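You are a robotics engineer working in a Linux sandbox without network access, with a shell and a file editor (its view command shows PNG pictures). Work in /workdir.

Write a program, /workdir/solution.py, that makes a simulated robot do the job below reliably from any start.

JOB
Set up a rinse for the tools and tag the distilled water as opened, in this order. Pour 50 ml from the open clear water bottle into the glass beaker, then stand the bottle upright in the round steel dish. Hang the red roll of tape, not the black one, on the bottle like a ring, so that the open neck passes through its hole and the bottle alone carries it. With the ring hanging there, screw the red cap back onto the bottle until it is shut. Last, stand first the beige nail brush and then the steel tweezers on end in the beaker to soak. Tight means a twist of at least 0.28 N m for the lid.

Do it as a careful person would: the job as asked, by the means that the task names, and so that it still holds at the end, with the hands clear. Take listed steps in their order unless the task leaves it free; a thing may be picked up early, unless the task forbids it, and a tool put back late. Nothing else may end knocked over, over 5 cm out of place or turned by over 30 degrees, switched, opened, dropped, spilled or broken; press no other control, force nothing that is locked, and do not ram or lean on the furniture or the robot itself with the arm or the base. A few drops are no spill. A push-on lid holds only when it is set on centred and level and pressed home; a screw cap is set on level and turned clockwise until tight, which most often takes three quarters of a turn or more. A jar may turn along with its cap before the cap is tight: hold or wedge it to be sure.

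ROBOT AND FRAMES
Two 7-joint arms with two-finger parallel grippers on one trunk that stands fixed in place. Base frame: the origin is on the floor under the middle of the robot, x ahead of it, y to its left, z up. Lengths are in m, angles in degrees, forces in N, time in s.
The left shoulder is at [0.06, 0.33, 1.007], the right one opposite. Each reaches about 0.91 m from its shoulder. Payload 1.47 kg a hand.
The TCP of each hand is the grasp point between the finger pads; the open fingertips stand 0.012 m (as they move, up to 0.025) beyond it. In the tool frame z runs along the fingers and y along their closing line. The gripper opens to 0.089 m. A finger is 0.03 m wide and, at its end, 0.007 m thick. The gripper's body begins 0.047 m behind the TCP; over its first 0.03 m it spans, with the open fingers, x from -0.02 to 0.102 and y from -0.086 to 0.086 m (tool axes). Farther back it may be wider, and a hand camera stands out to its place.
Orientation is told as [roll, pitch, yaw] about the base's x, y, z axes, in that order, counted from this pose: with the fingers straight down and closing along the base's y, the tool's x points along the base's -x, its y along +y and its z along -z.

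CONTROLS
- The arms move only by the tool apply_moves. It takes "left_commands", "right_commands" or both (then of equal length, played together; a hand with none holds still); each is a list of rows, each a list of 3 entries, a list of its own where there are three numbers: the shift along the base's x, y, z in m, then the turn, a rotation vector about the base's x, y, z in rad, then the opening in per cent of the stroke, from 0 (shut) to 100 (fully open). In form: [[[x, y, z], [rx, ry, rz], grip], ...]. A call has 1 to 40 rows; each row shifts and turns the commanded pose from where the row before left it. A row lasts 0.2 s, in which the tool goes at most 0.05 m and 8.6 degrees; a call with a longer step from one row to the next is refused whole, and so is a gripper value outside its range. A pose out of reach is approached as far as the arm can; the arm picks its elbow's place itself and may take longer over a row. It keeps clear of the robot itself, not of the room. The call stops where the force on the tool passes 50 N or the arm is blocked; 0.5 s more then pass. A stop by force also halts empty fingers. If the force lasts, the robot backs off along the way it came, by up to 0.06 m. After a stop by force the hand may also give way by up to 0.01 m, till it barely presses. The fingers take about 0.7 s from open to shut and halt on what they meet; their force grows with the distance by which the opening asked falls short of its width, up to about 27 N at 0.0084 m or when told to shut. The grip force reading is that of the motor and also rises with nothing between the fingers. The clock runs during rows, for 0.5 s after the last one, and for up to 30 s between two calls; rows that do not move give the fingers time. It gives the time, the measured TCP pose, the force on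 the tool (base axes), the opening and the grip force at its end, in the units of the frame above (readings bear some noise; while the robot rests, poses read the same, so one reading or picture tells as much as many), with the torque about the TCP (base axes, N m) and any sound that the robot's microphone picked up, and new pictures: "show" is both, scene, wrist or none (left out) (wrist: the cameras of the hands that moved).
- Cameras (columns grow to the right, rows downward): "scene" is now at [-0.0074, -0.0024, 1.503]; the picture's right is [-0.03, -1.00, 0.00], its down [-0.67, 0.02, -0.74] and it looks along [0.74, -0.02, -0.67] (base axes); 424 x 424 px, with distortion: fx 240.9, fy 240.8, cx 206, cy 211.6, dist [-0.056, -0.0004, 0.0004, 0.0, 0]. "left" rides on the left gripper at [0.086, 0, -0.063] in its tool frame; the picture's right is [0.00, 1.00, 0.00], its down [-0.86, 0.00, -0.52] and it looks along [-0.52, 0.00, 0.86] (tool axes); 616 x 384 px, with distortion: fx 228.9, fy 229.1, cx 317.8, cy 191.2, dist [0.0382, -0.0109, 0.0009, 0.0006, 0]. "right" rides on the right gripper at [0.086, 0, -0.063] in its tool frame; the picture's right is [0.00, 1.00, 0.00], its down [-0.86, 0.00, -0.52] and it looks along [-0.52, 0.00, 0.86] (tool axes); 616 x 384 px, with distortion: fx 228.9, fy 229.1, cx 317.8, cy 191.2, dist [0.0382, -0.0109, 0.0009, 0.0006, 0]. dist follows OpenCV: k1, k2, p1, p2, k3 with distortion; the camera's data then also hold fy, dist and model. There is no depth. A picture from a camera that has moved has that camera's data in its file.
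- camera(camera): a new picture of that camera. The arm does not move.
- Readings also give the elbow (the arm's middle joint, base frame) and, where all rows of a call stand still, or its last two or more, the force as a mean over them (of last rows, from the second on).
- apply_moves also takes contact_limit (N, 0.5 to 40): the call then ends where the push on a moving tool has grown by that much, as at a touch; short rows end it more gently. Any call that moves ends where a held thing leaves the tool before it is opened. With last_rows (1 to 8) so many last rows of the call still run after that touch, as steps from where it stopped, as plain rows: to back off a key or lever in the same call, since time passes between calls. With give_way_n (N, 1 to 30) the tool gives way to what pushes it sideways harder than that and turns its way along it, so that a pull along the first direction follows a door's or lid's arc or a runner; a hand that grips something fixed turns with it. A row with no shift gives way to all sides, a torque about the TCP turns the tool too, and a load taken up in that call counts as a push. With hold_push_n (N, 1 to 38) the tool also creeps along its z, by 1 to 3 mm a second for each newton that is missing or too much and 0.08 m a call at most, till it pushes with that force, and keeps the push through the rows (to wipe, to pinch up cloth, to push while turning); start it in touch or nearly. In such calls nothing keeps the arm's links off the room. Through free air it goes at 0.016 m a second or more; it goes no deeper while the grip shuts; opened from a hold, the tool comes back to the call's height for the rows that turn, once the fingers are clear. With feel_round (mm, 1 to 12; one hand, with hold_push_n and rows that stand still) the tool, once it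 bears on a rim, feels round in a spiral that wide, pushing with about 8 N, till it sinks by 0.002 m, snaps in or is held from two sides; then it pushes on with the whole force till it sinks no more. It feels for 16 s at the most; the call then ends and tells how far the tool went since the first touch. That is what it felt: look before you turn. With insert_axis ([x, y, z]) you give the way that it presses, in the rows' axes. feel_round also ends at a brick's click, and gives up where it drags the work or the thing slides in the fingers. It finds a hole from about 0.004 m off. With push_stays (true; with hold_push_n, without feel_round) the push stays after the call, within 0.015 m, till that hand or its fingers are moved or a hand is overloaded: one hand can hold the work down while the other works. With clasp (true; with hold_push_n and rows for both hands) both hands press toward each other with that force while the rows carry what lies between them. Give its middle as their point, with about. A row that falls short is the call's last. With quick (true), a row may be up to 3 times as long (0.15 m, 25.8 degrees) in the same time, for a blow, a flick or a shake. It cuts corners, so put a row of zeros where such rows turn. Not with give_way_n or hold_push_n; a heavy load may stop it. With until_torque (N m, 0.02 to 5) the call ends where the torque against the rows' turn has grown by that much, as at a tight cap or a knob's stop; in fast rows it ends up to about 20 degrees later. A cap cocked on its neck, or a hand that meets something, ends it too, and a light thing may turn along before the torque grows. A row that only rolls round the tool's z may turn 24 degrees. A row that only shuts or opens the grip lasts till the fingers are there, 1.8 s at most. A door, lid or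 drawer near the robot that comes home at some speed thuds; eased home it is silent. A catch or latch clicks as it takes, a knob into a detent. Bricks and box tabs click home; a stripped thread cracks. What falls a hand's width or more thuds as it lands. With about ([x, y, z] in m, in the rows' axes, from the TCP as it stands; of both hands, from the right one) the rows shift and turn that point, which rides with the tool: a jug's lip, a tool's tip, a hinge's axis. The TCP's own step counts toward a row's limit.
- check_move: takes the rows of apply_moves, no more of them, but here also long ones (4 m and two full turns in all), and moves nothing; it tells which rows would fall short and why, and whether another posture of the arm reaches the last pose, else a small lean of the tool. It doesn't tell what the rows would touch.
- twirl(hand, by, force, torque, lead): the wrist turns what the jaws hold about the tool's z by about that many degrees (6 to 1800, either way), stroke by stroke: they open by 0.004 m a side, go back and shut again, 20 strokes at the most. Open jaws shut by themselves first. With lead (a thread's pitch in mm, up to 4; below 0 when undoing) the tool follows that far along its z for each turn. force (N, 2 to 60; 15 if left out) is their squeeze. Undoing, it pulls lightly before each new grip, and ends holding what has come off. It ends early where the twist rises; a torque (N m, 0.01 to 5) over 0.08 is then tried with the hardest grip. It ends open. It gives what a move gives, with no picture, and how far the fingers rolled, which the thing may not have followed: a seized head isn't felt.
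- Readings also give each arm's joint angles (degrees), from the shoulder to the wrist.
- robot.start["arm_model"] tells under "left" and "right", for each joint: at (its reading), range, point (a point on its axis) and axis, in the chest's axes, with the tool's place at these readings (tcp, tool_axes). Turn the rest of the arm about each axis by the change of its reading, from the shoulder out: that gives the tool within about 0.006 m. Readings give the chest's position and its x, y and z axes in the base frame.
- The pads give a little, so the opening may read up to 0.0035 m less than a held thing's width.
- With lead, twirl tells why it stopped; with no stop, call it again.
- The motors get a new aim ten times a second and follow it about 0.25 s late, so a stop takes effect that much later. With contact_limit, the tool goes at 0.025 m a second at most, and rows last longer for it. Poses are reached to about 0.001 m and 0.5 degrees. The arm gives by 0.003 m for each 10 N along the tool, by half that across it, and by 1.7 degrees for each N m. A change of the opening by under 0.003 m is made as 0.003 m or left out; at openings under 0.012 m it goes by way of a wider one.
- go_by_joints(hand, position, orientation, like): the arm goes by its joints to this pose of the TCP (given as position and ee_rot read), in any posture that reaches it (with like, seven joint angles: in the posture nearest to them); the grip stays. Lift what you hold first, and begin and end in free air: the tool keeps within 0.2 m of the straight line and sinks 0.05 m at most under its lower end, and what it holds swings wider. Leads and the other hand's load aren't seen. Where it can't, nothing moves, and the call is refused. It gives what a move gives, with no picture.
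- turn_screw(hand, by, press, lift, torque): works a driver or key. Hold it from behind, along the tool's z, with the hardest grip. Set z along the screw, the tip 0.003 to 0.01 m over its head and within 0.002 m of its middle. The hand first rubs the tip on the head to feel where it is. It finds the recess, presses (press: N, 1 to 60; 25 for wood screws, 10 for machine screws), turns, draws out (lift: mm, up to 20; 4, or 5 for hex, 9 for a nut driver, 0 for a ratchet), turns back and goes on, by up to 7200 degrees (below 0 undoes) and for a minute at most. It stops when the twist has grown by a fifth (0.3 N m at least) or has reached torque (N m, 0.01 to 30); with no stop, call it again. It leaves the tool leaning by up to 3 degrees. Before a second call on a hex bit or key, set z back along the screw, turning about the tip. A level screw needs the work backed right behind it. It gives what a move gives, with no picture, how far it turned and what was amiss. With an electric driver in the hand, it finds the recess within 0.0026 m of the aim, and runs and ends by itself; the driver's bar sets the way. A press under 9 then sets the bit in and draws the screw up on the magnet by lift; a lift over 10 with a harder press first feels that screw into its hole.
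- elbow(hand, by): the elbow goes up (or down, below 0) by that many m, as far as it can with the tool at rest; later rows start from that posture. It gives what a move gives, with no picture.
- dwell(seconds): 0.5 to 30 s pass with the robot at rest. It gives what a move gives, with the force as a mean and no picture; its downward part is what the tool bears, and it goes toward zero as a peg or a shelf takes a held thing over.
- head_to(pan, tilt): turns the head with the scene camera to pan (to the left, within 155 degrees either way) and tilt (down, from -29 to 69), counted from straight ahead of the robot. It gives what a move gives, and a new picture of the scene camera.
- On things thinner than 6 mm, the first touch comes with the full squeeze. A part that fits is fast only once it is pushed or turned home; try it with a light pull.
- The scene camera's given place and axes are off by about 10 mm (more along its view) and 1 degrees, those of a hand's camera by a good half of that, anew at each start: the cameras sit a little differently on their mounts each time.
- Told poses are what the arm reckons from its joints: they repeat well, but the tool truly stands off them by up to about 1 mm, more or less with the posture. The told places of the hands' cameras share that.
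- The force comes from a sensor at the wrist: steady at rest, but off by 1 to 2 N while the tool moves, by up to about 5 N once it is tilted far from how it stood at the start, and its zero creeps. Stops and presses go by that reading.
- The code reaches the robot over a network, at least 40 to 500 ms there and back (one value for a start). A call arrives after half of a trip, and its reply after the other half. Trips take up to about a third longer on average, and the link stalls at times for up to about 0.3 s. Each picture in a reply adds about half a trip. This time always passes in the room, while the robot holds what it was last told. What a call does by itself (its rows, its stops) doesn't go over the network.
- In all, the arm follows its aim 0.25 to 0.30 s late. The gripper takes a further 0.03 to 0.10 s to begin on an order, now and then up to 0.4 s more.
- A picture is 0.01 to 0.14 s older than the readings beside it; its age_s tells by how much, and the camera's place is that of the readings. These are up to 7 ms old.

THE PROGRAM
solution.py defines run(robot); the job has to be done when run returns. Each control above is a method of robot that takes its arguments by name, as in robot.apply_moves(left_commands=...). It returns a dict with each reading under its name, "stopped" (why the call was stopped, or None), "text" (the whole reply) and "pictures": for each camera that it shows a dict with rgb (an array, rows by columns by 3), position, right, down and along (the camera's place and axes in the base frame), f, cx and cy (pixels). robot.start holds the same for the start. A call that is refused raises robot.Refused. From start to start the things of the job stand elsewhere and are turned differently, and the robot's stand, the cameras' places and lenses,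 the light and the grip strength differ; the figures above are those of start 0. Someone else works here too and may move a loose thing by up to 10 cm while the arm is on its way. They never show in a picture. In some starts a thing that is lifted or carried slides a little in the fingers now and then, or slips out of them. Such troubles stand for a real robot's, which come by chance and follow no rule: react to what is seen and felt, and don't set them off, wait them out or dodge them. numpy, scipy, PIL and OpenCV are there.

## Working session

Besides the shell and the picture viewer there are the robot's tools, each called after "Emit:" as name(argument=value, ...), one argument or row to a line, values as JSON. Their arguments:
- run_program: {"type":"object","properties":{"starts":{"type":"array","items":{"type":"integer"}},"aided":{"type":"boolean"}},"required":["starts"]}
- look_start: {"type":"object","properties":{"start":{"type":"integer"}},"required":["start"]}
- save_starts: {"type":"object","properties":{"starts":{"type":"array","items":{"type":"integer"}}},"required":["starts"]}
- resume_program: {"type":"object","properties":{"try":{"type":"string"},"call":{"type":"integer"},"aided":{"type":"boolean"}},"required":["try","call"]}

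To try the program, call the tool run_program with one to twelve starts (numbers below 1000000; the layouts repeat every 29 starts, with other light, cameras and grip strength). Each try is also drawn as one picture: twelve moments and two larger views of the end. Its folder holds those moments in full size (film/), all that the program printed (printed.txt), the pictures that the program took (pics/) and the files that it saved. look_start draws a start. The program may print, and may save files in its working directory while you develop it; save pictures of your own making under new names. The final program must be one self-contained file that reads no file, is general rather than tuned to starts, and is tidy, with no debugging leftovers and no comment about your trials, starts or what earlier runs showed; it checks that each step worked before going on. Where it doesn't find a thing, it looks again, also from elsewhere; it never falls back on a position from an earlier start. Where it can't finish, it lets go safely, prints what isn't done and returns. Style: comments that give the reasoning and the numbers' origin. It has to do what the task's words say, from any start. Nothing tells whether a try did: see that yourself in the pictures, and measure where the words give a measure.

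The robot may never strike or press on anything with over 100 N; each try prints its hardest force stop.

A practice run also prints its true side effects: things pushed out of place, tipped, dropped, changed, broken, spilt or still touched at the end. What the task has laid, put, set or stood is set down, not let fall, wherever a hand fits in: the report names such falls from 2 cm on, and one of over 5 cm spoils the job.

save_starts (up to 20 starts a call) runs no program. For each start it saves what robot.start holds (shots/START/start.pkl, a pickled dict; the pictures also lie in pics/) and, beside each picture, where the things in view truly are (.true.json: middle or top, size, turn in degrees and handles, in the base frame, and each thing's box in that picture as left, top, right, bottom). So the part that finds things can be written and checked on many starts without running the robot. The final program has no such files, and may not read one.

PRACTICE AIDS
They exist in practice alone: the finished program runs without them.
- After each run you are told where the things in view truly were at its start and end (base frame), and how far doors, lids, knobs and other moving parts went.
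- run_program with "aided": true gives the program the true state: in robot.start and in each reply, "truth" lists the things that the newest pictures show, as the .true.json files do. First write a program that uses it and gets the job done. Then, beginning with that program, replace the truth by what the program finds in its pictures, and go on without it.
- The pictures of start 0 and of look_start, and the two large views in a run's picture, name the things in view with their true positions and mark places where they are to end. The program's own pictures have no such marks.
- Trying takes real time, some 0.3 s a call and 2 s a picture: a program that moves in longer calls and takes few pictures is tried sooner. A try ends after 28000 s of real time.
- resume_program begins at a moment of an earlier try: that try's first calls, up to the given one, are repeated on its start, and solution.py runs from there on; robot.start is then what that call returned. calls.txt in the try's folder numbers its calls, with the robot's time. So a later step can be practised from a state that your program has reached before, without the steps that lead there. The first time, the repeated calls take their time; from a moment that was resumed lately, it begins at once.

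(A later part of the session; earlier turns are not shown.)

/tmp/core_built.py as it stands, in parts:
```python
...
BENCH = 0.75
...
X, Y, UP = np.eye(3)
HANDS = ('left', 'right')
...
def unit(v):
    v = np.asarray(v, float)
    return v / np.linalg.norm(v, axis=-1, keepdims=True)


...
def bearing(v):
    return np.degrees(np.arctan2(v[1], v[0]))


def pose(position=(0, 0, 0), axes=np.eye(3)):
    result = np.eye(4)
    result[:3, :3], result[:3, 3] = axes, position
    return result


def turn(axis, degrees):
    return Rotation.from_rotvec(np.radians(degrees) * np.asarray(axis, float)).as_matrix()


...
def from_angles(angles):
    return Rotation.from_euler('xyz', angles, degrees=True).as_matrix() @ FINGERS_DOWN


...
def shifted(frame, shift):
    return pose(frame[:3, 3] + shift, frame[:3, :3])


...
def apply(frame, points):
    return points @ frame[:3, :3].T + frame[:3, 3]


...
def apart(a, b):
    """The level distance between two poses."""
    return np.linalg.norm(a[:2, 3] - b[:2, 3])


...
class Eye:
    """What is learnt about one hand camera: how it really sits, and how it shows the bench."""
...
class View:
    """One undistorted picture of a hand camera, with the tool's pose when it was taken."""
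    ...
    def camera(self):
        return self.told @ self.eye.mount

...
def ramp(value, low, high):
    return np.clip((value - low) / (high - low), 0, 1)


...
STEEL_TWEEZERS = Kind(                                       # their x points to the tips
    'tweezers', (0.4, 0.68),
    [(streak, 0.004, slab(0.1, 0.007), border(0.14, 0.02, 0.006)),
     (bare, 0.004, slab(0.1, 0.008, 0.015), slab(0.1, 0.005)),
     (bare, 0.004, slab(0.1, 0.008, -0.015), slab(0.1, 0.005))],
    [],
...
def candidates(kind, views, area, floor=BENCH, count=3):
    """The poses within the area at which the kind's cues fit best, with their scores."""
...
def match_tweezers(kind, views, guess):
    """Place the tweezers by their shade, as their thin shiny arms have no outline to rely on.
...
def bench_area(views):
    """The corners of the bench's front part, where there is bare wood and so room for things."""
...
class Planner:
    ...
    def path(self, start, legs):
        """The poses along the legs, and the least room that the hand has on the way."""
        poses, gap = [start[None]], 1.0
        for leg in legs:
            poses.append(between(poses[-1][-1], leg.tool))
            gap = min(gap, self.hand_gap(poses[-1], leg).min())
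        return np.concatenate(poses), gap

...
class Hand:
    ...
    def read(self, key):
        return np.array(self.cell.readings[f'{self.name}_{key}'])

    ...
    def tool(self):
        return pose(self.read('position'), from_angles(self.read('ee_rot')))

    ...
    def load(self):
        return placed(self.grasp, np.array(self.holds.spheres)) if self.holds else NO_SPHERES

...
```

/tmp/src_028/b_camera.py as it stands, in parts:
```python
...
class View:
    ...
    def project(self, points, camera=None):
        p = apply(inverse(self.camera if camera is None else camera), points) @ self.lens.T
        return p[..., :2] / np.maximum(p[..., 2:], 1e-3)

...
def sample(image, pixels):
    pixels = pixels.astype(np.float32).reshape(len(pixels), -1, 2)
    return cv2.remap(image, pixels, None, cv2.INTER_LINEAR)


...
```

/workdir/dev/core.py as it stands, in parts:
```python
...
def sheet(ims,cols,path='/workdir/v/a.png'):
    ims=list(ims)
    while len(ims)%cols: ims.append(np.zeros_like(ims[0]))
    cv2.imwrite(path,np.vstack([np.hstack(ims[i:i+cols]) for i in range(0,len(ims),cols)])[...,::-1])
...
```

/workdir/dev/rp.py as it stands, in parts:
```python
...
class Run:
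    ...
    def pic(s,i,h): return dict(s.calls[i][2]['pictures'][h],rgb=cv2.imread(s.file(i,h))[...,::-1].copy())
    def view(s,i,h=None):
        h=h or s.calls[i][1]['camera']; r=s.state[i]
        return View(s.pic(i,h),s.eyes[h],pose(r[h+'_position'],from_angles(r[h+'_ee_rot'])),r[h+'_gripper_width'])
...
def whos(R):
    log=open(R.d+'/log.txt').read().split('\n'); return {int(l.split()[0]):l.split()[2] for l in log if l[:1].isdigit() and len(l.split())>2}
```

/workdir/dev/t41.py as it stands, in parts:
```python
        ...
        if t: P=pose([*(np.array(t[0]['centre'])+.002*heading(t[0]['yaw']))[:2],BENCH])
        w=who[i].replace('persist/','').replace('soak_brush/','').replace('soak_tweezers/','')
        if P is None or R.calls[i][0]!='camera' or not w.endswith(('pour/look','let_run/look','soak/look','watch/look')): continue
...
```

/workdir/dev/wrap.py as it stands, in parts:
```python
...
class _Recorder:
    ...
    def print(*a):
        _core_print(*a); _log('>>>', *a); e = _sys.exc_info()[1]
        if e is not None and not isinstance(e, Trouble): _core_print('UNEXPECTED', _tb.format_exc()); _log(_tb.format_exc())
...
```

```bash
cd /workdir; awk '/soak_tweezers/{f=1} f{print}' runs/031_start351/log.txt | grep -v "weight\|can_reach" | sed 's/persist\///; s/ q\[[^]]*\]//' | cut -c1-150 | head -70
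```

```text
211 381.1 soak_tweezers/soak/take/reach_for/close_in/go/move r (517.0,-204.8,896.1) x^79.9 w29.6 F[-0.6,-0.3,0.6]
212 0.0 soak_tweezers/soak/take/reach_for/close_in/look right
      fit beaker 0.00 at (731.2,-370.7,845.0) lean 0.0 d(0.0,0.0,0.0)
      cand beaker [0.18, 0.13, 0.1]
213 382.8 soak_tweezers/soak/take/reach_for/close_in/move r (514.6,-210.3,807.8) x^79.7 w29.6 F[-0.6,-0.1,0.1]
214 0.0 soak_tweezers/soak/take/reach_for/close_in/look right
      cand tweezers [0.97, 0.66, 0.62]
>>> stand the tweezers in the beaker: lost sight of the tweezers
215 385.1 recover/back_out/move r (516.6,-205.1,896.1) x^80.4 w29.6 F[-0.7,-0.3,0.0]
217 387.8 soak_tweezers/soak/take/reach_for/close_in/where/watch/go/move r (546.1,-160.9,996.4) x^64.8 w88.4 F[-1.1,0.3,0.5]
218 0.0 soak_tweezers/soak/take/reach_for/close_in/where/watch/look right
      cand tweezers [0.71, 0.61, 0.5]
      cand tweezers [0.67, 0.64, 0.63]
220 392.2 soak_tweezers/soak/take/reach_for/close_in/go/move r (522.5,-201.5,896.7) x^80.1 w30.4 F[-0.7,-0.1,0.2]
221 0.0 soak_tweezers/soak/take/reach_for/close_in/look right
      fit beaker 0.00 at (731.2,-370.7,845.0) lean 0.0 d(0.0,0.0,0.0)
      cand beaker [0.15, 0.15, 0.13]
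222 394.1 soak_tweezers/soak/take/reach_for/close_in/move r (514.5,-210.2,807.4) x^80.2 w30.4 F[-0.6,-0.1,0.4]
223 0.0 soak_tweezers/soak/take/reach_for/close_in/look right
      cand tweezers [0.97, 0.64, 0.63]
>>> stand the tweezers in the beaker: lost sight of the tweezers
224 396.6 recover/back_out/move r (522.1,-201.5,897.3) x^80.2 w30.4 F[-0.7,-0.1,0.0]
226 398.5 soak_tweezers/soak/take/reach_for/close_in/where/watch/go/move r (553.7,-163.8,995.6) x^64.5 w88.8 F[-1.0,0.0,0.5]
227 0.0 soak_tweezers/soak/take/reach_for/close_in/where/watch/look right
      cand tweezers [0.67, 0.57, 0.43]
      cand tweezers [0.66, 0.64, 0.61]
229 402.1 soak_tweezers/soak/take/reach_for/close_in/go/move r (521.5,-202.0,896.3) x^80.0 w29.6 F[-0.7,-0.6,0.6]
230 0.0 soak_tweezers/soak/take/reach_for/close_in/look right
      fit beaker 0.00 at (731.2,-370.7,845.0) lean 0.0 d(0.0,0.0,0.0)
      cand beaker [0.16, 0.14, 0.13]
231 403.8 soak_tweezers/soak/take/reach_for/close_in/move r (514.4,-209.9,808.2) x^80.3 w29.6 F[-0.8,-0.2,0.1]
232 0.0 soak_tweezers/soak/take/reach_for/close_in/look right
      cand tweezers [0.93, 0.64, 0.61]
>>> stand the tweezers in the beaker: lost sight of the tweezers
233 406.3 recover/back_out/move r (521.3,-202.5,896.4) x^80.0 w29.6 F[-0.9,-0.2,0.1]
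235 408.1 soak_tweezers/soak/take/reach_for/close_in/where/watch/go/move r (553.7,-163.8,995.7) x^64.9 w88.8 F[-1.2,-0.3,0.6]
236 0.0 soak_tweezers/soak/take/reach_for/close_in/where/watch/look right
      cand tweezers [0.68, 0.61, 0.45]
      cand tweezers [0.68, 0.61, 0.58]
238 411.8 soak_tweezers/soak/take/reach_for/close_in/go/move r (521.3,-201.8,896.4) x^79.9 w29.6 F[-0.9,-0.4,0.3]
239 0.0 soak_tweezers/soak/take/reach_for/close_in/look right
      fit beaker 0.00 at (731.2,-370.7,845.0) lean 0.0 d(0.0,0.0,0.0)
      cand beaker [0.17, 0.15, 0.11]
240 413.4 soak_tweezers/soak/take/reach_for/close_in/move r (515.1,-210.5,807.5) x^80.3 w29.6 F[-0.6,-0.2,0.5]
241 0.0 soak_tweezers/soak/take/reach_for/close_in/look right
      cand tweezers [0.97, 0.63, 0.63]
>>> stand the tweezers in the beaker: lost sight of the tweezers
242 415.9 recover/back_out/move r (521.2,-201.8,896.7) x^79.9 w29.6 F[-0.6,-0.2,0.2]
244 417.6 soak_tweezers/soak/take/reach_for/close_in/where/watch/go/move r (553.0,-164.6,995.9) x^65.1 w88.8 F[-0.6,-0.2,0.5]
245 0.0 soak_tweezers/soak/take/reach_for/close_in/where/watch/look right
      cand tweezers [0.71, 0.6, 0.45]
      cand tweezers [0.71, 0.68, 0.62]
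247 421.2 soak_tweezers/soak/take/reach_for/close_in/go/move r (521.0,-200.9,896.2) x^79.8 w29.6 F[-1.0,0.2,0.2]
248 0.0 soak_tweezers/soak/take/reach_for/close_in/look right
      fit beaker 0.00 at (731.2,-370.7,845.0) lean 0.0 d(0.0,0.0,0.0)
      cand beaker [0.16, 0.13, 0.11]
249 422.9 soak_tweezers/soak/take/reach_for/close_in/move r (515.2,-210.5,808.7) x^79.9 w29.6 F[-0.8,-0.1,0.3]
250 0.0 soak_tweezers/soak/take/reach_for/close_in/look right
      cand tweezers [0.95, 0.64, 0.63]
>>> stand the tweezers in the beaker: lost sight of the tweezers
251 425.3 recover/back_out/move r (521.1,-201.5,895.9) x^79.7 w29.6 F[-0.8,-0.3,0.1]
253 427.1 soak_tweezers/soak/take/reach_for/close_in/where/watch/go/move r (553.1,-164.7,995.7) x^65.2 w88.8 F[-1.0,-0.3,0.1]
254 0.0 soak_tweezers/soak/take/reach_for/close_in/where/watch/look right
      cand tweezers [0.67, 0.57, 0.45]
      cand tweezers [0.67, 0.59, 0.59]
256 431.0 soak_tweezers/soak/take/reach_for/close_in/go/move r (521.4,-201.6,897.3) x^80.0 w29.6 F[-0.5,-0.2,0.1]
257 0.0 soak_tweezers/soak/take/reach_for/close_in/look right
      fit beaker 0.00 at (731.2,-370.7,845.0) lean 0.0 d(0.0,0.0,0.0)
      cand beaker [0.18, 0.15, 0.12]
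258 432.9 soak_tweezers/soak/take/reach_for/close_in/move r (515.7,-209.0,807.0) x^79.9 w29.6 F[-0.6,-0.3,0.1]
```

```bash
cd /workdir/dev; export OMP_NUM_THREADS=1 OPENBLAS_NUM_THREADS=1; cat > t142.py <<'E'
from rp import *
R=Run('031_start351'); out=[]
g=pose([0.543,-0.176,BENCH],turn(UP,47))
def tw(v,g,kind=STEEL_TWEEZERS):
    u,w=np.meshgrid(np.arange(-100,101,.33),np.arange(-40,41,.33)); pts=apply(g,np.stack([u,w,np.full(u.shape,4)],-1)/1000); px=v.project(pts)
    rgb=cv2.remap(v.rgb,px.astype(np.float32),None,cv2.INTER_CUBIC); cl=sample(v.clear,px)
    rgb=(rgb*(0.5+0.5*cl[...,None])).astype(np.uint8)
    return rgb
for i in (212,214,218,223):
    v=R.view(i); p,s=match_tweezers(STEEL_TWEEZERS,[v],g); print(i,s,0.8+0.2*s,p[:3,3]*1000,bearing(p[:3,0]))
    a=tw(v,p); out.append(np.vstack([cv2.resize(v.rgb,(a.shape[1],380)),a]))
sheet(out,2)
E
python3 t142.py; grep -n "shade\|def warmth\|warmth" ../src/b_camera.py
```

```text
212 0.8817929625511169 0.9763585925102234 [ 546.56 -176.58  750.  ] 45.99999999999999
214 0.40293073654174794 0.8805861473083496 [ 545.19 -178.05  750.  ] 45.99999999999999
218 0.910205602645874 0.9820411205291748 [ 547.87 -173.71  750.  ] 46.99999999999999
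223 0.40181612968444813 0.8803632259368896 [ 545.19 -178.05  750.  ] 45.99999999999999
97:    def shade(self):
102:    def warmth(self):
```

View /workdir/v/a.png

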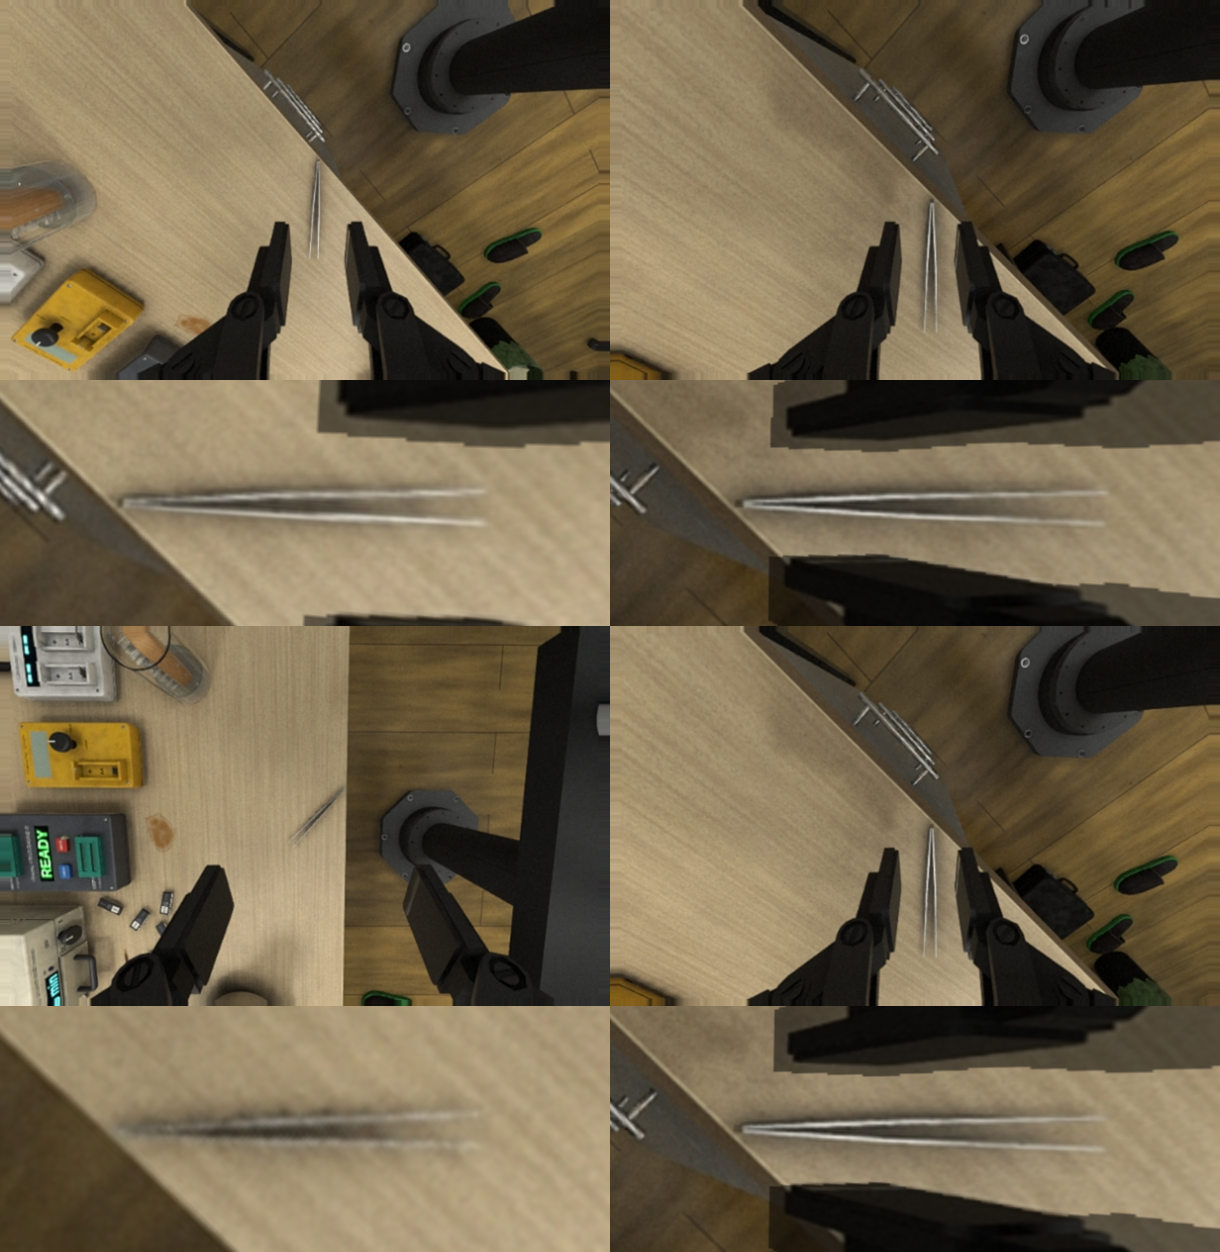

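```bash
cd /workdir/dev; export OMP_NUM_THREADS=1 OPENBLAS_NUM_THREADS=1; sed -n 60,150p ../src/b_camera.py; cat > t143.py <<'E'
from rp import *
import re
# collect the tweezers' approach views, with the place at which they were seized
D=[]
for d in sorted(glob.glob('/workdir/runs/0[23]*')):
    n=int(d.split('/')[-1][:3])
    if n not in (20,21,25,29,30,31) or not os.path.exists(d+'/calls.pkl'): continue
    try: R=Run(d)
    except Exception as e: print(d,e); continue
    W=whos(R); idx=[i for i,w in W.items() if 'soak_tweezers' in w and w.endswith('close_in/look')][:4]
    for i in idx:
        D.append((d.split('/')[-1],i,R.pic(i,'right'),R.eyes['right'].mount,R.eyes['right'].wood,R.state[i]['right_position'],R.state[i]['right_ee_rot'],R.state[i]['right_gripper_width']))
pickle.dump(D,open('/tmp/tw.pkl','wb')); print(len(D))
E
time python3 t143.py
```

```text
                             (0.06 + 0.6 * inner, tip - 0.075), (inner - 0.004, tip - 0.07))]
        for part in (plate, link):
            for side in (1, -1):
                pixels = self.project(apply(self.tool, np.array(part) * [1, side, 1]))
                cv2.fillConvexPoly(mask, cv2.convexHull(pixels.astype(np.int32)), 0)
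        return mask

    # Colours are divided by that of the bench, which cancels the camera's cast: bare wood then
    # has equal channels in light and in shadow.
    @cached_property
    def colour(self):
        return cv2.GaussianBlur(self.rgb.astype(np.float32), (0, 0), 0.7) / self.eye.wood

    @cached_property
    def grey(self):
        return self.colour.mean(2)

    @cached_property
    def redness(self):
        r, g = self.colour[..., 0], self.colour[..., 1]
        return (r - g) / (r + g + 0.1)

    @cached_property
    def yellowness(self):
        g, b = self.colour[..., 1], self.colour[..., 2]
        return (g - b) / (g + b + 0.1)

    @cached_property
    def red_level(self):
        """Unlike the ratio above this is linear, so a blurred edge stays in its place."""
        return self.colour[..., 0] - self.colour[..., 1]

    @cached_property
    def warm_level(self):
        return self.colour[..., 0] - self.colour[..., 2]

    @cached_property
    def shade(self):
        """Lower than the wood's both where steel is dark and where it glints, white as it is."""
        return self.colour[..., 0] + self.warm_level

    @cached_property
    def warmth(self):
        """1 on wood and about 0.7 on steel, however bright either is."""
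        return 1 + 2 * self.warm_level / (self.colour[..., 0] + self.colour[..., 2] + 0.1)

    @cached_property
    def thin_dark(self):
        """By what share a line of up to 9 px is darker than its surroundings."""
        around = cv2.morphologyEx(self.grey, cv2.MORPH_CLOSE,
                                  cv2.getStructuringElement(cv2.MORPH_ELLIPSE, (9, 9)))
        return (around - self.grey) / (around + 0.05)


def sample(image, pixels):
    pixels = pixels.astype(np.float32).reshape(len(pixels), -1, 2)
    return cv2.remap(image, pixels, None, cv2.INTER_LINEAR)


def edge_offsets(image, pixels, normals, reach, scale=None):
    """How far along each normal the image falls most steeply (in px), and by how much."""
    steps = np.arange(-reach - 1.5, reach + 1.6, 0.5)
    profile = sample(image, pixels[:, None] + steps[:, None] * normals[:, None])
    fall = profile[:, :-4] - profile[:, 4:]
    return peak_offsets(fall, steps[2:-2], reach)


def line_offsets(image, pixels, normals, reach, scale):
    """How far along each normal a dark line of 2 mm lies (in px), and by what share it is darker."""
    steps = np.arange(-reach - 0.5, reach + 0.6, 0.5)
    half = 0.001 * scale[:, None]

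    def profile(aside):
        return sample(image, pixels[:, None] + (steps + aside)[..., None] * normals[:, None])

    middle = (profile(-0.6 * half) + profile(0 * half) + profile(0.6 * half)) / 3
    beside = np.array([profile(side * (1.3 * half + 2.5)) for side in (1, -1)])
    darker = (beside.min(0) + beside.mean(0) - 2 * middle) / (beside.sum(0) + 0.1)
    # The lens spreads a line over some 3 px, so a thinner one looks paler than it is.
    return peak_offsets(darker * np.clip(1.5 / half, 1, 2.5), steps, reach)


def peak_offsets(response, steps, reach):
    """The best local peak of each row, nearer ones preferred, to a fraction of a step."""
    before, middle, after = response[:, :-2], response[:, 1:-1], response[:, 2:]
    peaks = np.where((middle >= before) & (middle > after), middle, 0)
    best = np.argmax(peaks * (1 - 0.5 * (steps[1:-1] / reach) ** 2), 1)
    rows = np.arange(len(best))
    a, b, c = before[rows, best], middle[rows, best], after[rows, best]
    fraction = np.clip(0.5 * (a - c) / np.minimum(a - 2 * b + c, -1e-9), -0.5, 0.5)
    return steps[1:-1][best] + fraction * (steps[1] - steps[0]), peaks[rows, best]
106
real	0m33.844s
user	0m31.406s
sys	0m2.003s
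```

```bash
cd /workdir/dev; export OMP_NUM_THREADS=1 OPENBLAS_NUM_THREADS=1; cat > t144.py <<'E'
from core import *
D=pickle.load(open('/tmp/tw.pkl','rb'))
def mk(d):
    e=Eye(); e.mount,e.wood=d[3],d[4]
    return View(d[2],e,pose(d[5],from_angles(d[6])),d[7])
def guess(v,stage):
    # the tweezers lie along the tool's x; closed end under the fingers
    T=v.tool; back,up=((0.07,0.05),(0.02,0.01))[stage]
    t=shifted(T@pose(back*UP),-up*UP)
    best=None
    for sgn in (1,-1):
        ax=unit(sgn*t[:3,0]*[1,1,0])
        g=pose([*(t[:3,3]+0.047*ax)[:2],BENCH],turn(UP,bearing(ax)))
        p,s=match_tweezers(STEEL_TWEEZERS,[v],g)
        if best is None or s>best[1]: best=(p,s)
    return best
if __name__=='__main__':
    G=[]
    for d in D:
        v=mk(d); stage=int(v.tool[2,3]<0.85); p,s=guess(v,stage); G.append(p)
        if s<0.8: print(d[0],d[1],stage,round(0.8+0.2*s,3),(p[:2,3]*1000).round(),round(bearing(p[:3,0])))
    pickle.dump(G,open('/tmp/twg.pkl','wb'))
E
time python3 t144.py
```

```text
020_start252 170 1 0.955 [593. -48.] 64
020_start254 179 1 0.959 [ 519. -154.] 26
021_start258 305 1 0.954 [ 600. -372.] -56
021_start259 269 0 0.953 [ 699. -324.] 158
021_start259 271 1 0.935 [ 696. -323.] 158
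021_start260 301 1 0.956 [ 560. -432.] -23
021_start261 279 1 0.952 [ 647. -478.] 176
025_start302 186 1 0.94 [ 565. -231.] 94
029_start260 217 1 0.954 [ 560. -433.] -23
029_start324 185 1 0.954 [ 596. -113.] -161
029_start327 174 1 0.947 [ 551. -353.] -176
029_start331 185 1 0.8 [ 559. -339.] -76
030_start334 177 1 0.8 [ 444. -261.] -153
030_start336 208 1 0.959 [ 690. -439.] -155
030_start338 188 1 0.956 [ 552. -455.] -165
030_start342 177 1 0.953 [695. -57.] 164
031_start345 194 0 0.939 [ 601. -371.] -55
031_start345 196 1 0.912 [ 603. -374.] -55
031_start346 196 1 0.93 [ 699. -325.] 158
031_start347 202 1 0.959 [ 559. -433.] -24
031_start349 207 0 0.915 [ 639. -284.] 154
031_start349 209 1 0.891 [ 640. -283.] 153
031_start351 214 1 0.879 [ 545. -178.] 47
031_start351 223 1 0.882 [ 545. -178.] 47
031_start353 257 1 0.958 [ 596. -114.] -161
real	0m17.123s
user	0m16.077s
sys	0m0.279s
```

```bash
cd /workdir/dev; export OMP_NUM_THREADS=1 OPENBLAS_NUM_THREADS=1; cat > t145.py <<'E'
from t144 import *
G=pickle.load(open('/tmp/twg.pkl','rb')); out=[]
def shademap(kind,view,guess):
    u, v = np.meshgrid(np.arange(-100, 101), np.arange(-40, 41))
    points = apply(guess, np.stack([u, v, np.full(u.shape, 4)], -1) / 1000)
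    pixels = view.project(points)
    shade = cv2.GaussianBlur(sample(getattr(view, kind.shading[0]), pixels), (0, 0), 1)
    around = cv2.morphologyEx(shade, cv2.MORPH_CLOSE, np.ones((25, 1)))
    on_wood = ramp(around / max(np.median(around[30:-30]), 0.05), 0.6, 0.8)
    w=cv2.erode(sample(view.clear, pixels), np.ones((5, 5)))
    return (w>0)*on_wood * np.clip((around - shade) / (abs(around) + 0.05), 0, 0.7)
for d,g in zip(D,G):
    if (d[0][4:],d[1]) in (('start259',271),('start302',186),('start331',185),('start334',177),('start345',194),('start345',196),('start346',196),('start349',207),('start349',209),('start351',214)):
        v=mk(d); u,w=np.meshgrid(np.arange(-100,101,.5),np.arange(-40,41,.5)); px=v.project(apply(g,np.stack([u,w,np.full(u.shape,4)],-1)/1000))
        rgb=cv2.remap(v.rgb,px.astype(np.float32),None,cv2.INTER_CUBIC); m=cv2.resize((shademap(STEEL_TWEEZERS,v,g)*360).clip(0,255).astype(np.uint8),rgb.shape[1::-1])
        im=np.hstack([rgb,np.dstack([m]*3)]); cv2.putText(im,f'{d[0]} {d[1]}',(2,12),0,.4,(255,255,0)); out.append(im)
sheet(out,2)
E
python3 t145.py
```

```text
(no output)
```

View /workdir/v/a.png

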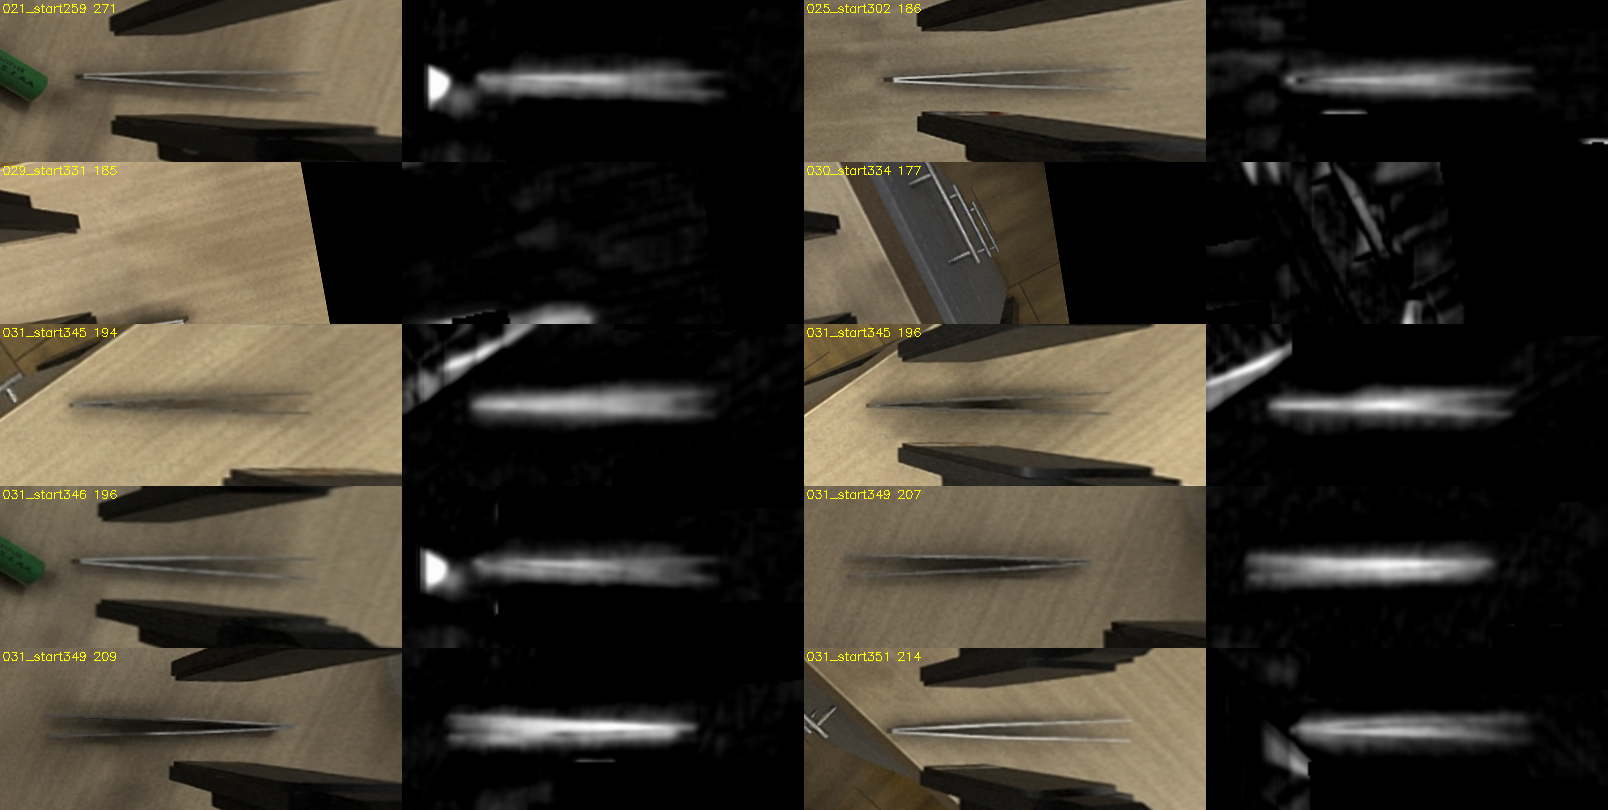

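```bash
cd /workdir/dev; export OMP_NUM_THREADS=1 OPENBLAS_NUM_THREADS=1; ls ../shots | wc -l; ls *.pkl; ls ../runs | cut -c1-3 | uniq -c | tr '\n' ' '; cat > t146.py <<'E'
from rp import *
# shade maps of all candidates in the survey views and the approach views
def shademap(kind,views,guess):
    u, v = np.meshgrid(np.arange(-110, 111), np.arange(-50, 51))
    points = apply(guess, np.stack([u, v, np.full(u.shape, 4)], -1) / 1000)
    total, weights = np.zeros((2, *u.shape), np.float32)
    for view in views:
        pixels = view.project(points)
        shade = cv2.GaussianBlur(sample(getattr(view, kind.shading[0]), pixels), (0, 0), 1)
        around = cv2.morphologyEx(shade, cv2.MORPH_CLOSE, np.ones((25, 1)))
        on_wood = ramp(around / max(np.median(around[40:-40]), 0.05), 0.6, 0.8)
        weight = (cv2.erode(sample(view.clear, pixels), np.ones((5, 5))) / np.linalg.norm(view.camera[:3, 3] - guess[:3, 3]) ** 4)
        total += weight * on_wood * np.clip((around - shade) / (abs(around) + 0.05), 0, 0.7)
        weights += weight
    return total/(weights+1e-6)
M=[]
for d in sorted(glob.glob('/workdir/runs/0[23]*')):
    n=int(d.split('/')[-1][:3])
    if n not in (20,21,25,29,30,31) or not os.path.exists(d+'/calls.pkl'): continue
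    R=Run(d); W=whos(R); V=[R.view(i,h) for i in range(1,5) for h in HANDS]; area=bench_area(V)
    C=[(sc,g,*match_tweezers(STEEL_TWEEZERS,V,g)) for sc,g in candidates(STEEL_TWEEZERS,V,area,count=5)]
    b=max(C,key=lambda c:c[0]*c[3])
    for c in C:
        if c[0]>0.35: M.append((d[-12:],'survey',apart(c[2],b[2])<0.02,c[0],c[3],shademap(STEEL_TWEEZERS,V,c[1])))
    for i in [i for i,w in W.items() if 'soak_tweezers' in w and w.endswith('close_in/look')][:2]:
        v=R.view(i); p,s=match_tweezers(STEEL_TWEEZERS,[v],b[2]); M.append((d[-12:],i,True,1,s,shademap(STEEL_TWEEZERS,[v],b[2])))
        if i==min(i for i,w in W.items() if 'soak_tweezers' in w and w.endswith('close_in/look')):
            for sc,g in candidates(STEEL_TWEEZERS,[v],b[2][:2,3]+[[-0.13],[0.13]]):
                p2,s2=match_tweezers(STEEL_TWEEZERS,[v],g)
                if sc>0.35 and apart(p2,b[2])>0.04: M.append((d[-12:],-i,False,sc,s2,shademap(STEEL_TWEEZERS,[v],g)))
pickle.dump(M,open('/tmp/twm.pkl','wb')); print(len(M))
E
time python3 t146.py
```

```text
29
cal2.pkl
calout.pkl
capdark.pkl
dips.pkl
filled.pkl
flat.pkl
tw.pkl
      1 003       1 004       3 005      12 006       4 007       4 008       1 009       4 010       4 011       4 012       8 013       1 014       1 015       1 016       4 017       8 018       8 019       8 020       4 021       4 022       8 023       4 024       4 025       4 026       4 027      12 028      12 029      12 030      12 031 364
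real	2m38.373s
user	2m36.838s
sys	0m2.111s
```

```bash
cd /workdir/dev; export OMP_NUM_THREADS=1 OPENBLAS_NUM_THREADS=1; cat > t147.py <<'E'
from core import *
M=pickle.load(open('/tmp/twm.pkl','rb'))
_,darkness,width=STEEL_TWEEZERS.shading; st=[-56,-28,0,28,56]
def corr(m,L,Wd):
    along,across=np.meshgrid(np.arange(-L,L+1),np.arange(-Wd,Wd+1))
    sp=(np.interp(along,[-65,*st,64],[0,*darkness,0])*np.exp(-0.5*(across/np.interp(along,st,width))**2)).astype(np.float32)
    best=[]
    for a in [*range(-10,11),*range(170,191)]:
        t=cv2.warpAffine(m,cv2.getRotationMatrix2D((110,50),a,1),m.shape[::-1])[50-Wd-20:50+Wd+21,110-L-25:110+L+26]
        best.append(cv2.matchTemplate(t,sp,cv2.TM_CCOEFF_NORMED).max())
    return max(best),max(best[:21])-max(best[21:])
for L,Wd in ((75,20),(72,14),(68,14),(68,11),(66,9)):
    R=[(corr(m[5].astype(np.float32),L,Wd),)+m[:5] for m in M]
    def show(n,sel,rev):
        x=sorted((r for r in R if sel(r)),key=lambda r:r[0][0],reverse=rev); print('  ',n,len(x),' '.join(f'{r[0][0]:.3f}({r[1][-3:]})' for r in x[:9]))
    print(L,Wd)
    show('survey true',lambda r:r[2]=='survey' and r[3],False); show('close true',lambda r:r[2]!='survey' and r[3],False); show('false',lambda r:not r[3],True)
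    print('   flip margin',np.sort([abs(r[0][1]) for r in R if r[3]])[:8].round(3).tolist())
E
time python3 t147.py
```

```text
75 20
   survey true 105 0.729(346) 0.866(336) 0.872(336) 0.909(346) 0.909(326) 0.922(351) 0.923(326) 0.926(336) 0.928(336)
   close true 98 0.351(334) 0.543(331) 0.884(351) 0.928(345) 0.930(346) 0.936(259) 0.939(302) 0.949(327) 0.952(259)
   false 161 0.910(332) 0.908(331) 0.907(338) 0.905(335) 0.903(248) 0.903(300) 0.901(340) 0.901(339) 0.898(301)
   flip margin [0.0020000000949949026, 0.008999999612569809, 0.008999999612569809, 0.013000000268220901, 0.013000000268220901, 0.014000000432133675, 0.014999999664723873, 0.014999999664723873]
72 14
   survey true 105 0.699(346) 0.839(336) 0.846(336) 0.888(346) 0.892(326) 0.906(326) 0.911(351) 0.916(260) 0.919(336)
   close true 98 0.395(334) 0.508(331) 0.905(351) 0.933(346) 0.933(259) 0.944(324) 0.945(260) 0.945(342) 0.946(327)
   false 161 0.894(332) 0.893(331) 0.887(335) 0.886(338) 0.886(248) 0.885(300) 0.884(339) 0.882(340) 0.879(330)
   flip margin [0.0020000000949949026, 0.012000000104308128, 0.013000000268220901, 0.014999999664723873, 0.017000000923871994, 0.017000000923871994, 0.017999999225139618, 0.017999999225139618]
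68 14
   survey true 105 0.783(346) 0.852(336) 0.860(336) 0.895(346) 0.896(326) 0.906(326) 0.910(351) 0.912(260) 0.919(338)
   close true 98 0.417(334) 0.507(331) 0.915(351) 0.941(324) 0.943(260) 0.944(342) 0.946(259) 0.946(259) 0.946(260)
   false 161 0.900(332) 0.899(331) 0.894(248) 0.893(335) 0.891(339) 0.891(300) 0.890(340) 0.888(301) 0.888(330)
   flip margin [0.00800000037997961, 0.013000000268220901, 0.014999999664723873, 0.017000000923871994, 0.017000000923871994, 0.017999999225139618, 0.017999999225139618, 0.01899999938905239]
68 11
   survey true 105 0.722(346) 0.815(336) 0.825(336) 0.868(346) 0.873(326) 0.883(326) 0.891(260) 0.895(351) 0.900(338)
   close true 98 0.439(334) 0.484(331) 0.917(351) 0.927(324) 0.930(342) 0.932(260) 0.934(259) 0.935(260) 0.935(252)
   false 161 0.877(332) 0.876(331) 0.868(248) 0.868(335) 0.866(339) 0.864(300) 0.864(330) 0.863(340) 0.861(349)
   flip margin [0.009999999776482582, 0.014999999664723873, 0.01899999938905239, 0.020999999716877937, 0.023000000044703484, 0.024000000208616257, 0.024000000208616257, 0.02500000037252903]
66 9
   survey true 105 0.733(346) 0.785(336) 0.797(336) 0.846(346) 0.852(326) 0.855(326) 0.868(260) 0.876(351) 0.878(338)
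   close true 98 0.459(334) 0.471(331) 0.909(324) 0.913(342) 0.918(252) 0.919(351) 0.921(260) 0.921(353) 0.921(259)
   false 161 0.859(331) 0.859(332) 0.850(248) 0.848(260) 0.848(335) 0.847(339) 0.845(330) 0.845(300) 0.843(260)
   flip margin [0.004999999888241291, 0.014000000432133675, 0.019999999552965164, 0.027000000700354576, 0.02800000086426735, 0.02800000086426735, 0.028999999165534973, 0.028999999165534973]
real	1m17.922s
user	1m17.592s
sys	0m0.101s
```

```bash
cd /workdir/dev; cat > t148.py <<'E'
import glob,re,collections
import numpy as np
for f in sorted(glob.glob('/workdir/runs/0[23]*/log.txt')):
    n=int(f.split('/')[-2][:3])
    if n not in (20,21,25,29,30,31): continue
    L=open(f).read().split('\n'); ev=[]
    for i,l in enumerate(L):
        m=re.match(r'(\d+) \S+ (\S+)/look (\w+)',l)
        if not m: continue
        fits=[]
        for k in L[i+1:i+8]:
            if not k.startswith('      '): break
            mm=re.match(r'\s+fit (.+?) ([\d.]+) at .* lean ([\d.]+) d\((.*)\)',k)
            if mm: fits.append(mm.groups())
        if len(fits)>=3 and fits[0][0]==fits[1][0]==fits[2][0] and fits[0][0] in('nail brush','red tape','cap') and m.group(2).endswith(('lift','lower_on_neck','soak','hang_tape','screw_cap')):
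            k=int(np.argmax([float(x[1])+b for x,b in zip(fits[:3],(0,.2,0))])); d=np.linalg.norm(eval(fits[k][3])); p=float(fits[k][2])-float(fits[0][2])
            if (d>4.5 or abs(p)>3) and float(fits[k][1])>.4: ev.append(f'{fits[0][0][-5:]}@{m.group(1)} {m.group(2).split("/")[-1]} s{fits[k][1]} d({fits[k][3]}) p{p:.0f}')
    if ev: print(f.split('/')[-2][-12:],' | '.join(ev))
E
python3 t148.py; cd ..; sed -n 1,145p src/a_base.py | grep -v "^$" | head -90; grep -n "def tightness" -A14 src/d_arm.py; grep -n "def shortlist" -A22 src/d_arm.py
```

```text
020_start250 brush@197 lift s0.77 d(-6.2,5.2,-8.4) p0
021_start259 cap@226 screw_cap s1.00 d(-0.7,0.8,-7.1) p0
021_start260 brush@283 soak s0.97 d(-2.3,4.2,1.6) p0
021_start261 brush@261 soak s0.96 d(0.8,3.9,3.5) p0
025_start301  tape@122 hang_tape s1.00 d(-0.0,-0.4,-5.6) p0
029_start323 brush@167 lift s0.80 d(5.5,-1.2,6.4) p0 | brush@170 soak s1.00 d(2.5,7.4,-2.7) p0
029_start324 brush@172 soak s0.88 d(-1.2,-1.1,6.6) p6
029_start329 brush@166 lift s0.92 d(4.9,0.9,0.8) p0
030_start325  tape@113 hang_tape s1.00 d(0.3,0.5,-5.0) p0
030_start334 cap@128 screw_cap s1.00 d(0.7,1.1,5.3) p0 | brush@159 soak s1.00 d(1.9,3.2,3.4) p0
030_start337 brush@144 lift s1.00 d(-3.0,3.1,1.9) p0
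030_start343 cap@308 screw_cap s1.00 d(2.1,0.9,-6.0) p0
"""Pour 50 ml, stand the bottle in the dish, ring it with tape, cap it, and soak two tools.
The right hand pours, holds the bottle and moves the tools; the left hand brings the tape and
the cap. Everything is found with the two hand cameras, which are first calibrated against the
bench and the fingers. Lengths are in m, forces in N, and a pose is a 4 x 4 matrix.
"""
import copy
import warnings
from contextlib import suppress
from dataclasses import dataclass, replace
from functools import cached_property
from itertools import product
import cv2
import numpy as np
from scipy.sparse import coo_matrix
from scipy.sparse.csgraph import connected_components
from scipy.spatial.transform import Rotation
# Sizes of the bench and of the things on it, as measured. Heights count from a thing's foot.
BENCH = 0.75
BOTTLE_R, BOTTLE_H, SHOULDER_H, NECK_H = 0.038, 0.243, 0.16, 0.218
MOUTH_R = 0.014
COLLAR_R, COLLAR_LOW, COLLAR_TOP = 0.0162, 0.218, 0.222    # the red band under the thread
LABEL_R, LABEL_TOP = 0.0377, 0.14                           # its top stripe is teal
BEAKER_R, BEAKER_H, BEAKER_FLOOR = 0.0355, 0.095, 0.004
DISH_R, DISH_H, DISH_FLOOR, DISH_FLOOR_R = 0.0755, 0.042, 0.014, 0.058
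TAPE_R, TAPE_CORE_R, TAPE_H = 0.031, 0.0203, 0.019
CAP_R, CAP_H = 0.0175, 0.022
BRUSH = np.array([0.095, 0.036, 0.034])
TWEEZERS = np.array([0.120, 0.011, 0.009])
X, Y, UP = np.eye(3)
HANDS = ('left', 'right')
STROKE = 0.089
FINGERS_DOWN = np.diag([-1.0, 1.0, -1.0])                   # where roll, pitch and yaw are zero
class Trouble(Exception):
    """A step did not work; the message says how."""
class NoWay(Trouble):
    """No move was found that keeps clear of everything, so nothing has been touched."""
class Loose(Trouble):
    """The load is still in the fingers, but so badly that it has to be taken anew."""
class Refusal(Trouble):
    """The robot refused a call, so nothing has moved."""
# ------------------------------------------------------------------------------------ geometry
def unit(v):
    v = np.asarray(v, float)
    return v / np.linalg.norm(v, axis=-1, keepdims=True)
def heading(degrees):
    return np.array([np.cos(np.radians(degrees)), np.sin(np.radians(degrees)), 0.0])
def bearing(v):
    return np.degrees(np.arctan2(v[1], v[0]))
def pose(position=(0, 0, 0), axes=np.eye(3)):
    result = np.eye(4)
    result[:3, :3], result[:3, 3] = axes, position
    return result
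def turn(axis, degrees):
    return Rotation.from_rotvec(np.radians(degrees) * np.asarray(axis, float)).as_matrix()
def nudge(six):
    """The pose made of a shift and a rotation vector."""
    return pose(six[:3], Rotation.from_rotvec(six[3:6]).as_matrix())
def axes_from(z, x):
    """Axes with this z, and with their x as near to the given one as can be."""
    z = unit(z)
    x = unit(x - z * (x @ z))
    return np.column_stack([x, np.cross(z, x), z])
def from_angles(angles):
    return Rotation.from_euler('xyz', angles, degrees=True).as_matrix() @ FINGERS_DOWN
def to_angles(axes):
    with warnings.catch_warnings():
        warnings.simplefilter('ignore')      # a level tool is in gimbal lock, which does no harm
        return Rotation.from_matrix(axes @ FINGERS_DOWN).as_euler('xyz', degrees=True)
def shifted(frame, shift):
    return pose(frame[:3, 3] + shift, frame[:3, :3])
def backed(tool, distance, up=0.0):
    return shifted(tool, up * UP - distance * tool[:3, 2])
def at_height(frame, z):
    return shifted(frame, (z - frame[2, 3]) * UP)
def apply(frame, points):
    return points @ frame[:3, :3].T + frame[:3, 3]
def inverse(frame):
    return np.linalg.inv(frame)
def difference(a, b):
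    """The shift and the rotation vector, in base axes, that lead from pose a to pose b."""
    return b[:3, 3] - a[:3, 3], Rotation.from_matrix(b[:3, :3] @ a[:3, :3].T).as_rotvec()
def apart(a, b):
    """The level distance between two poses."""
    return np.linalg.norm(a[:2, 3] - b[:2, 3])
def lean(frame):
    """The angle in degrees between a frame's z and the vertical."""
    return np.degrees(np.arccos(np.clip(frame[2, 2], -1, 1)))
def circle(radius, z=0.0, count=36):
    a = np.linspace(0, 2 * np.pi, count, endpoint=False)
    return np.c_[radius * np.cos(a), radius * np.sin(a), np.full(count, z)]
151:def tightness(gap, had=1.0):
152-    """The cost of passing this closely: none beyond 3 cm, and ruled out under 2 mm.
153-
154-    An arm that `had` little room to begin with may move on, only not closer still.
155-    """
156-    gap = gap + max(0.03 - had, 0) * (gap > had - 0.001)
157-    return np.where(gap < 0.002, np.inf, 2 * np.clip(1 - gap / 0.03, 0, 1) ** 2)
158-
159-
160-class Planner:
161-    """Weighs moves of one arm against the bench, the things on it and the other arm."""
162-
163-    def __init__(self, arm, other_arm, columns, corner, loose):
164-        self.arm, self.other_arm, self.columns = arm, other_arm, columns
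165-        self.corner = corner     # where the bench's front edge meets its right one
270:    def shortlist(self, options, count=20):
271-        """The options that leave the hand the most room, each with its cost."""
272-        rated = [(option.cost + self.stretch(option) + tightness(gap) + self.peril(poses), option)
273-                 for option in options for poses, gap in [self.path(option.legs[0].tool, option.legs)]]
274-        rated = sorted((r for r in rated if np.isfinite(r[0])), key=lambda r: r[0])
275-        return rated[:count]
276-
277-    def by_rows(self, here, q, rated):
278-        """Ways that keep the arm's posture."""
279-        ways, paths = [], []
280-        for cost, option in rated:
281-            entry = option.legs[0]
282-            rest = self.path(entry.tool, option.legs[1:])[0][1:]
283-            had = self.hand_gap(here[None], Leg(here, entry.width, entry.load))[0]
284-            rise = shifted(here, max(entry.tool[2, 3] - here[2, 3], 0.05) * UP)
285-            for extra, via in ((0, []), (0.15, [rise]), (0.15, [self.gate(entry.tool)]),
286-                               (0.3, [self.gate(here), self.gate(entry.tool)]),
287-                               (0.4, [rise, self.gate(here), self.gate(entry.tool)]),
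288-                               *((0, road) for road in self.low_roads(here, entry.tool))):
289-                poses, gap = self.path(here, [Leg(tool, entry.width, entry.load)
290-                                              for tool in via + [entry.tool]])
291-                extra += tightness(gap, had) + self.peril(poses)
292-                if np.isfinite(extra):
```

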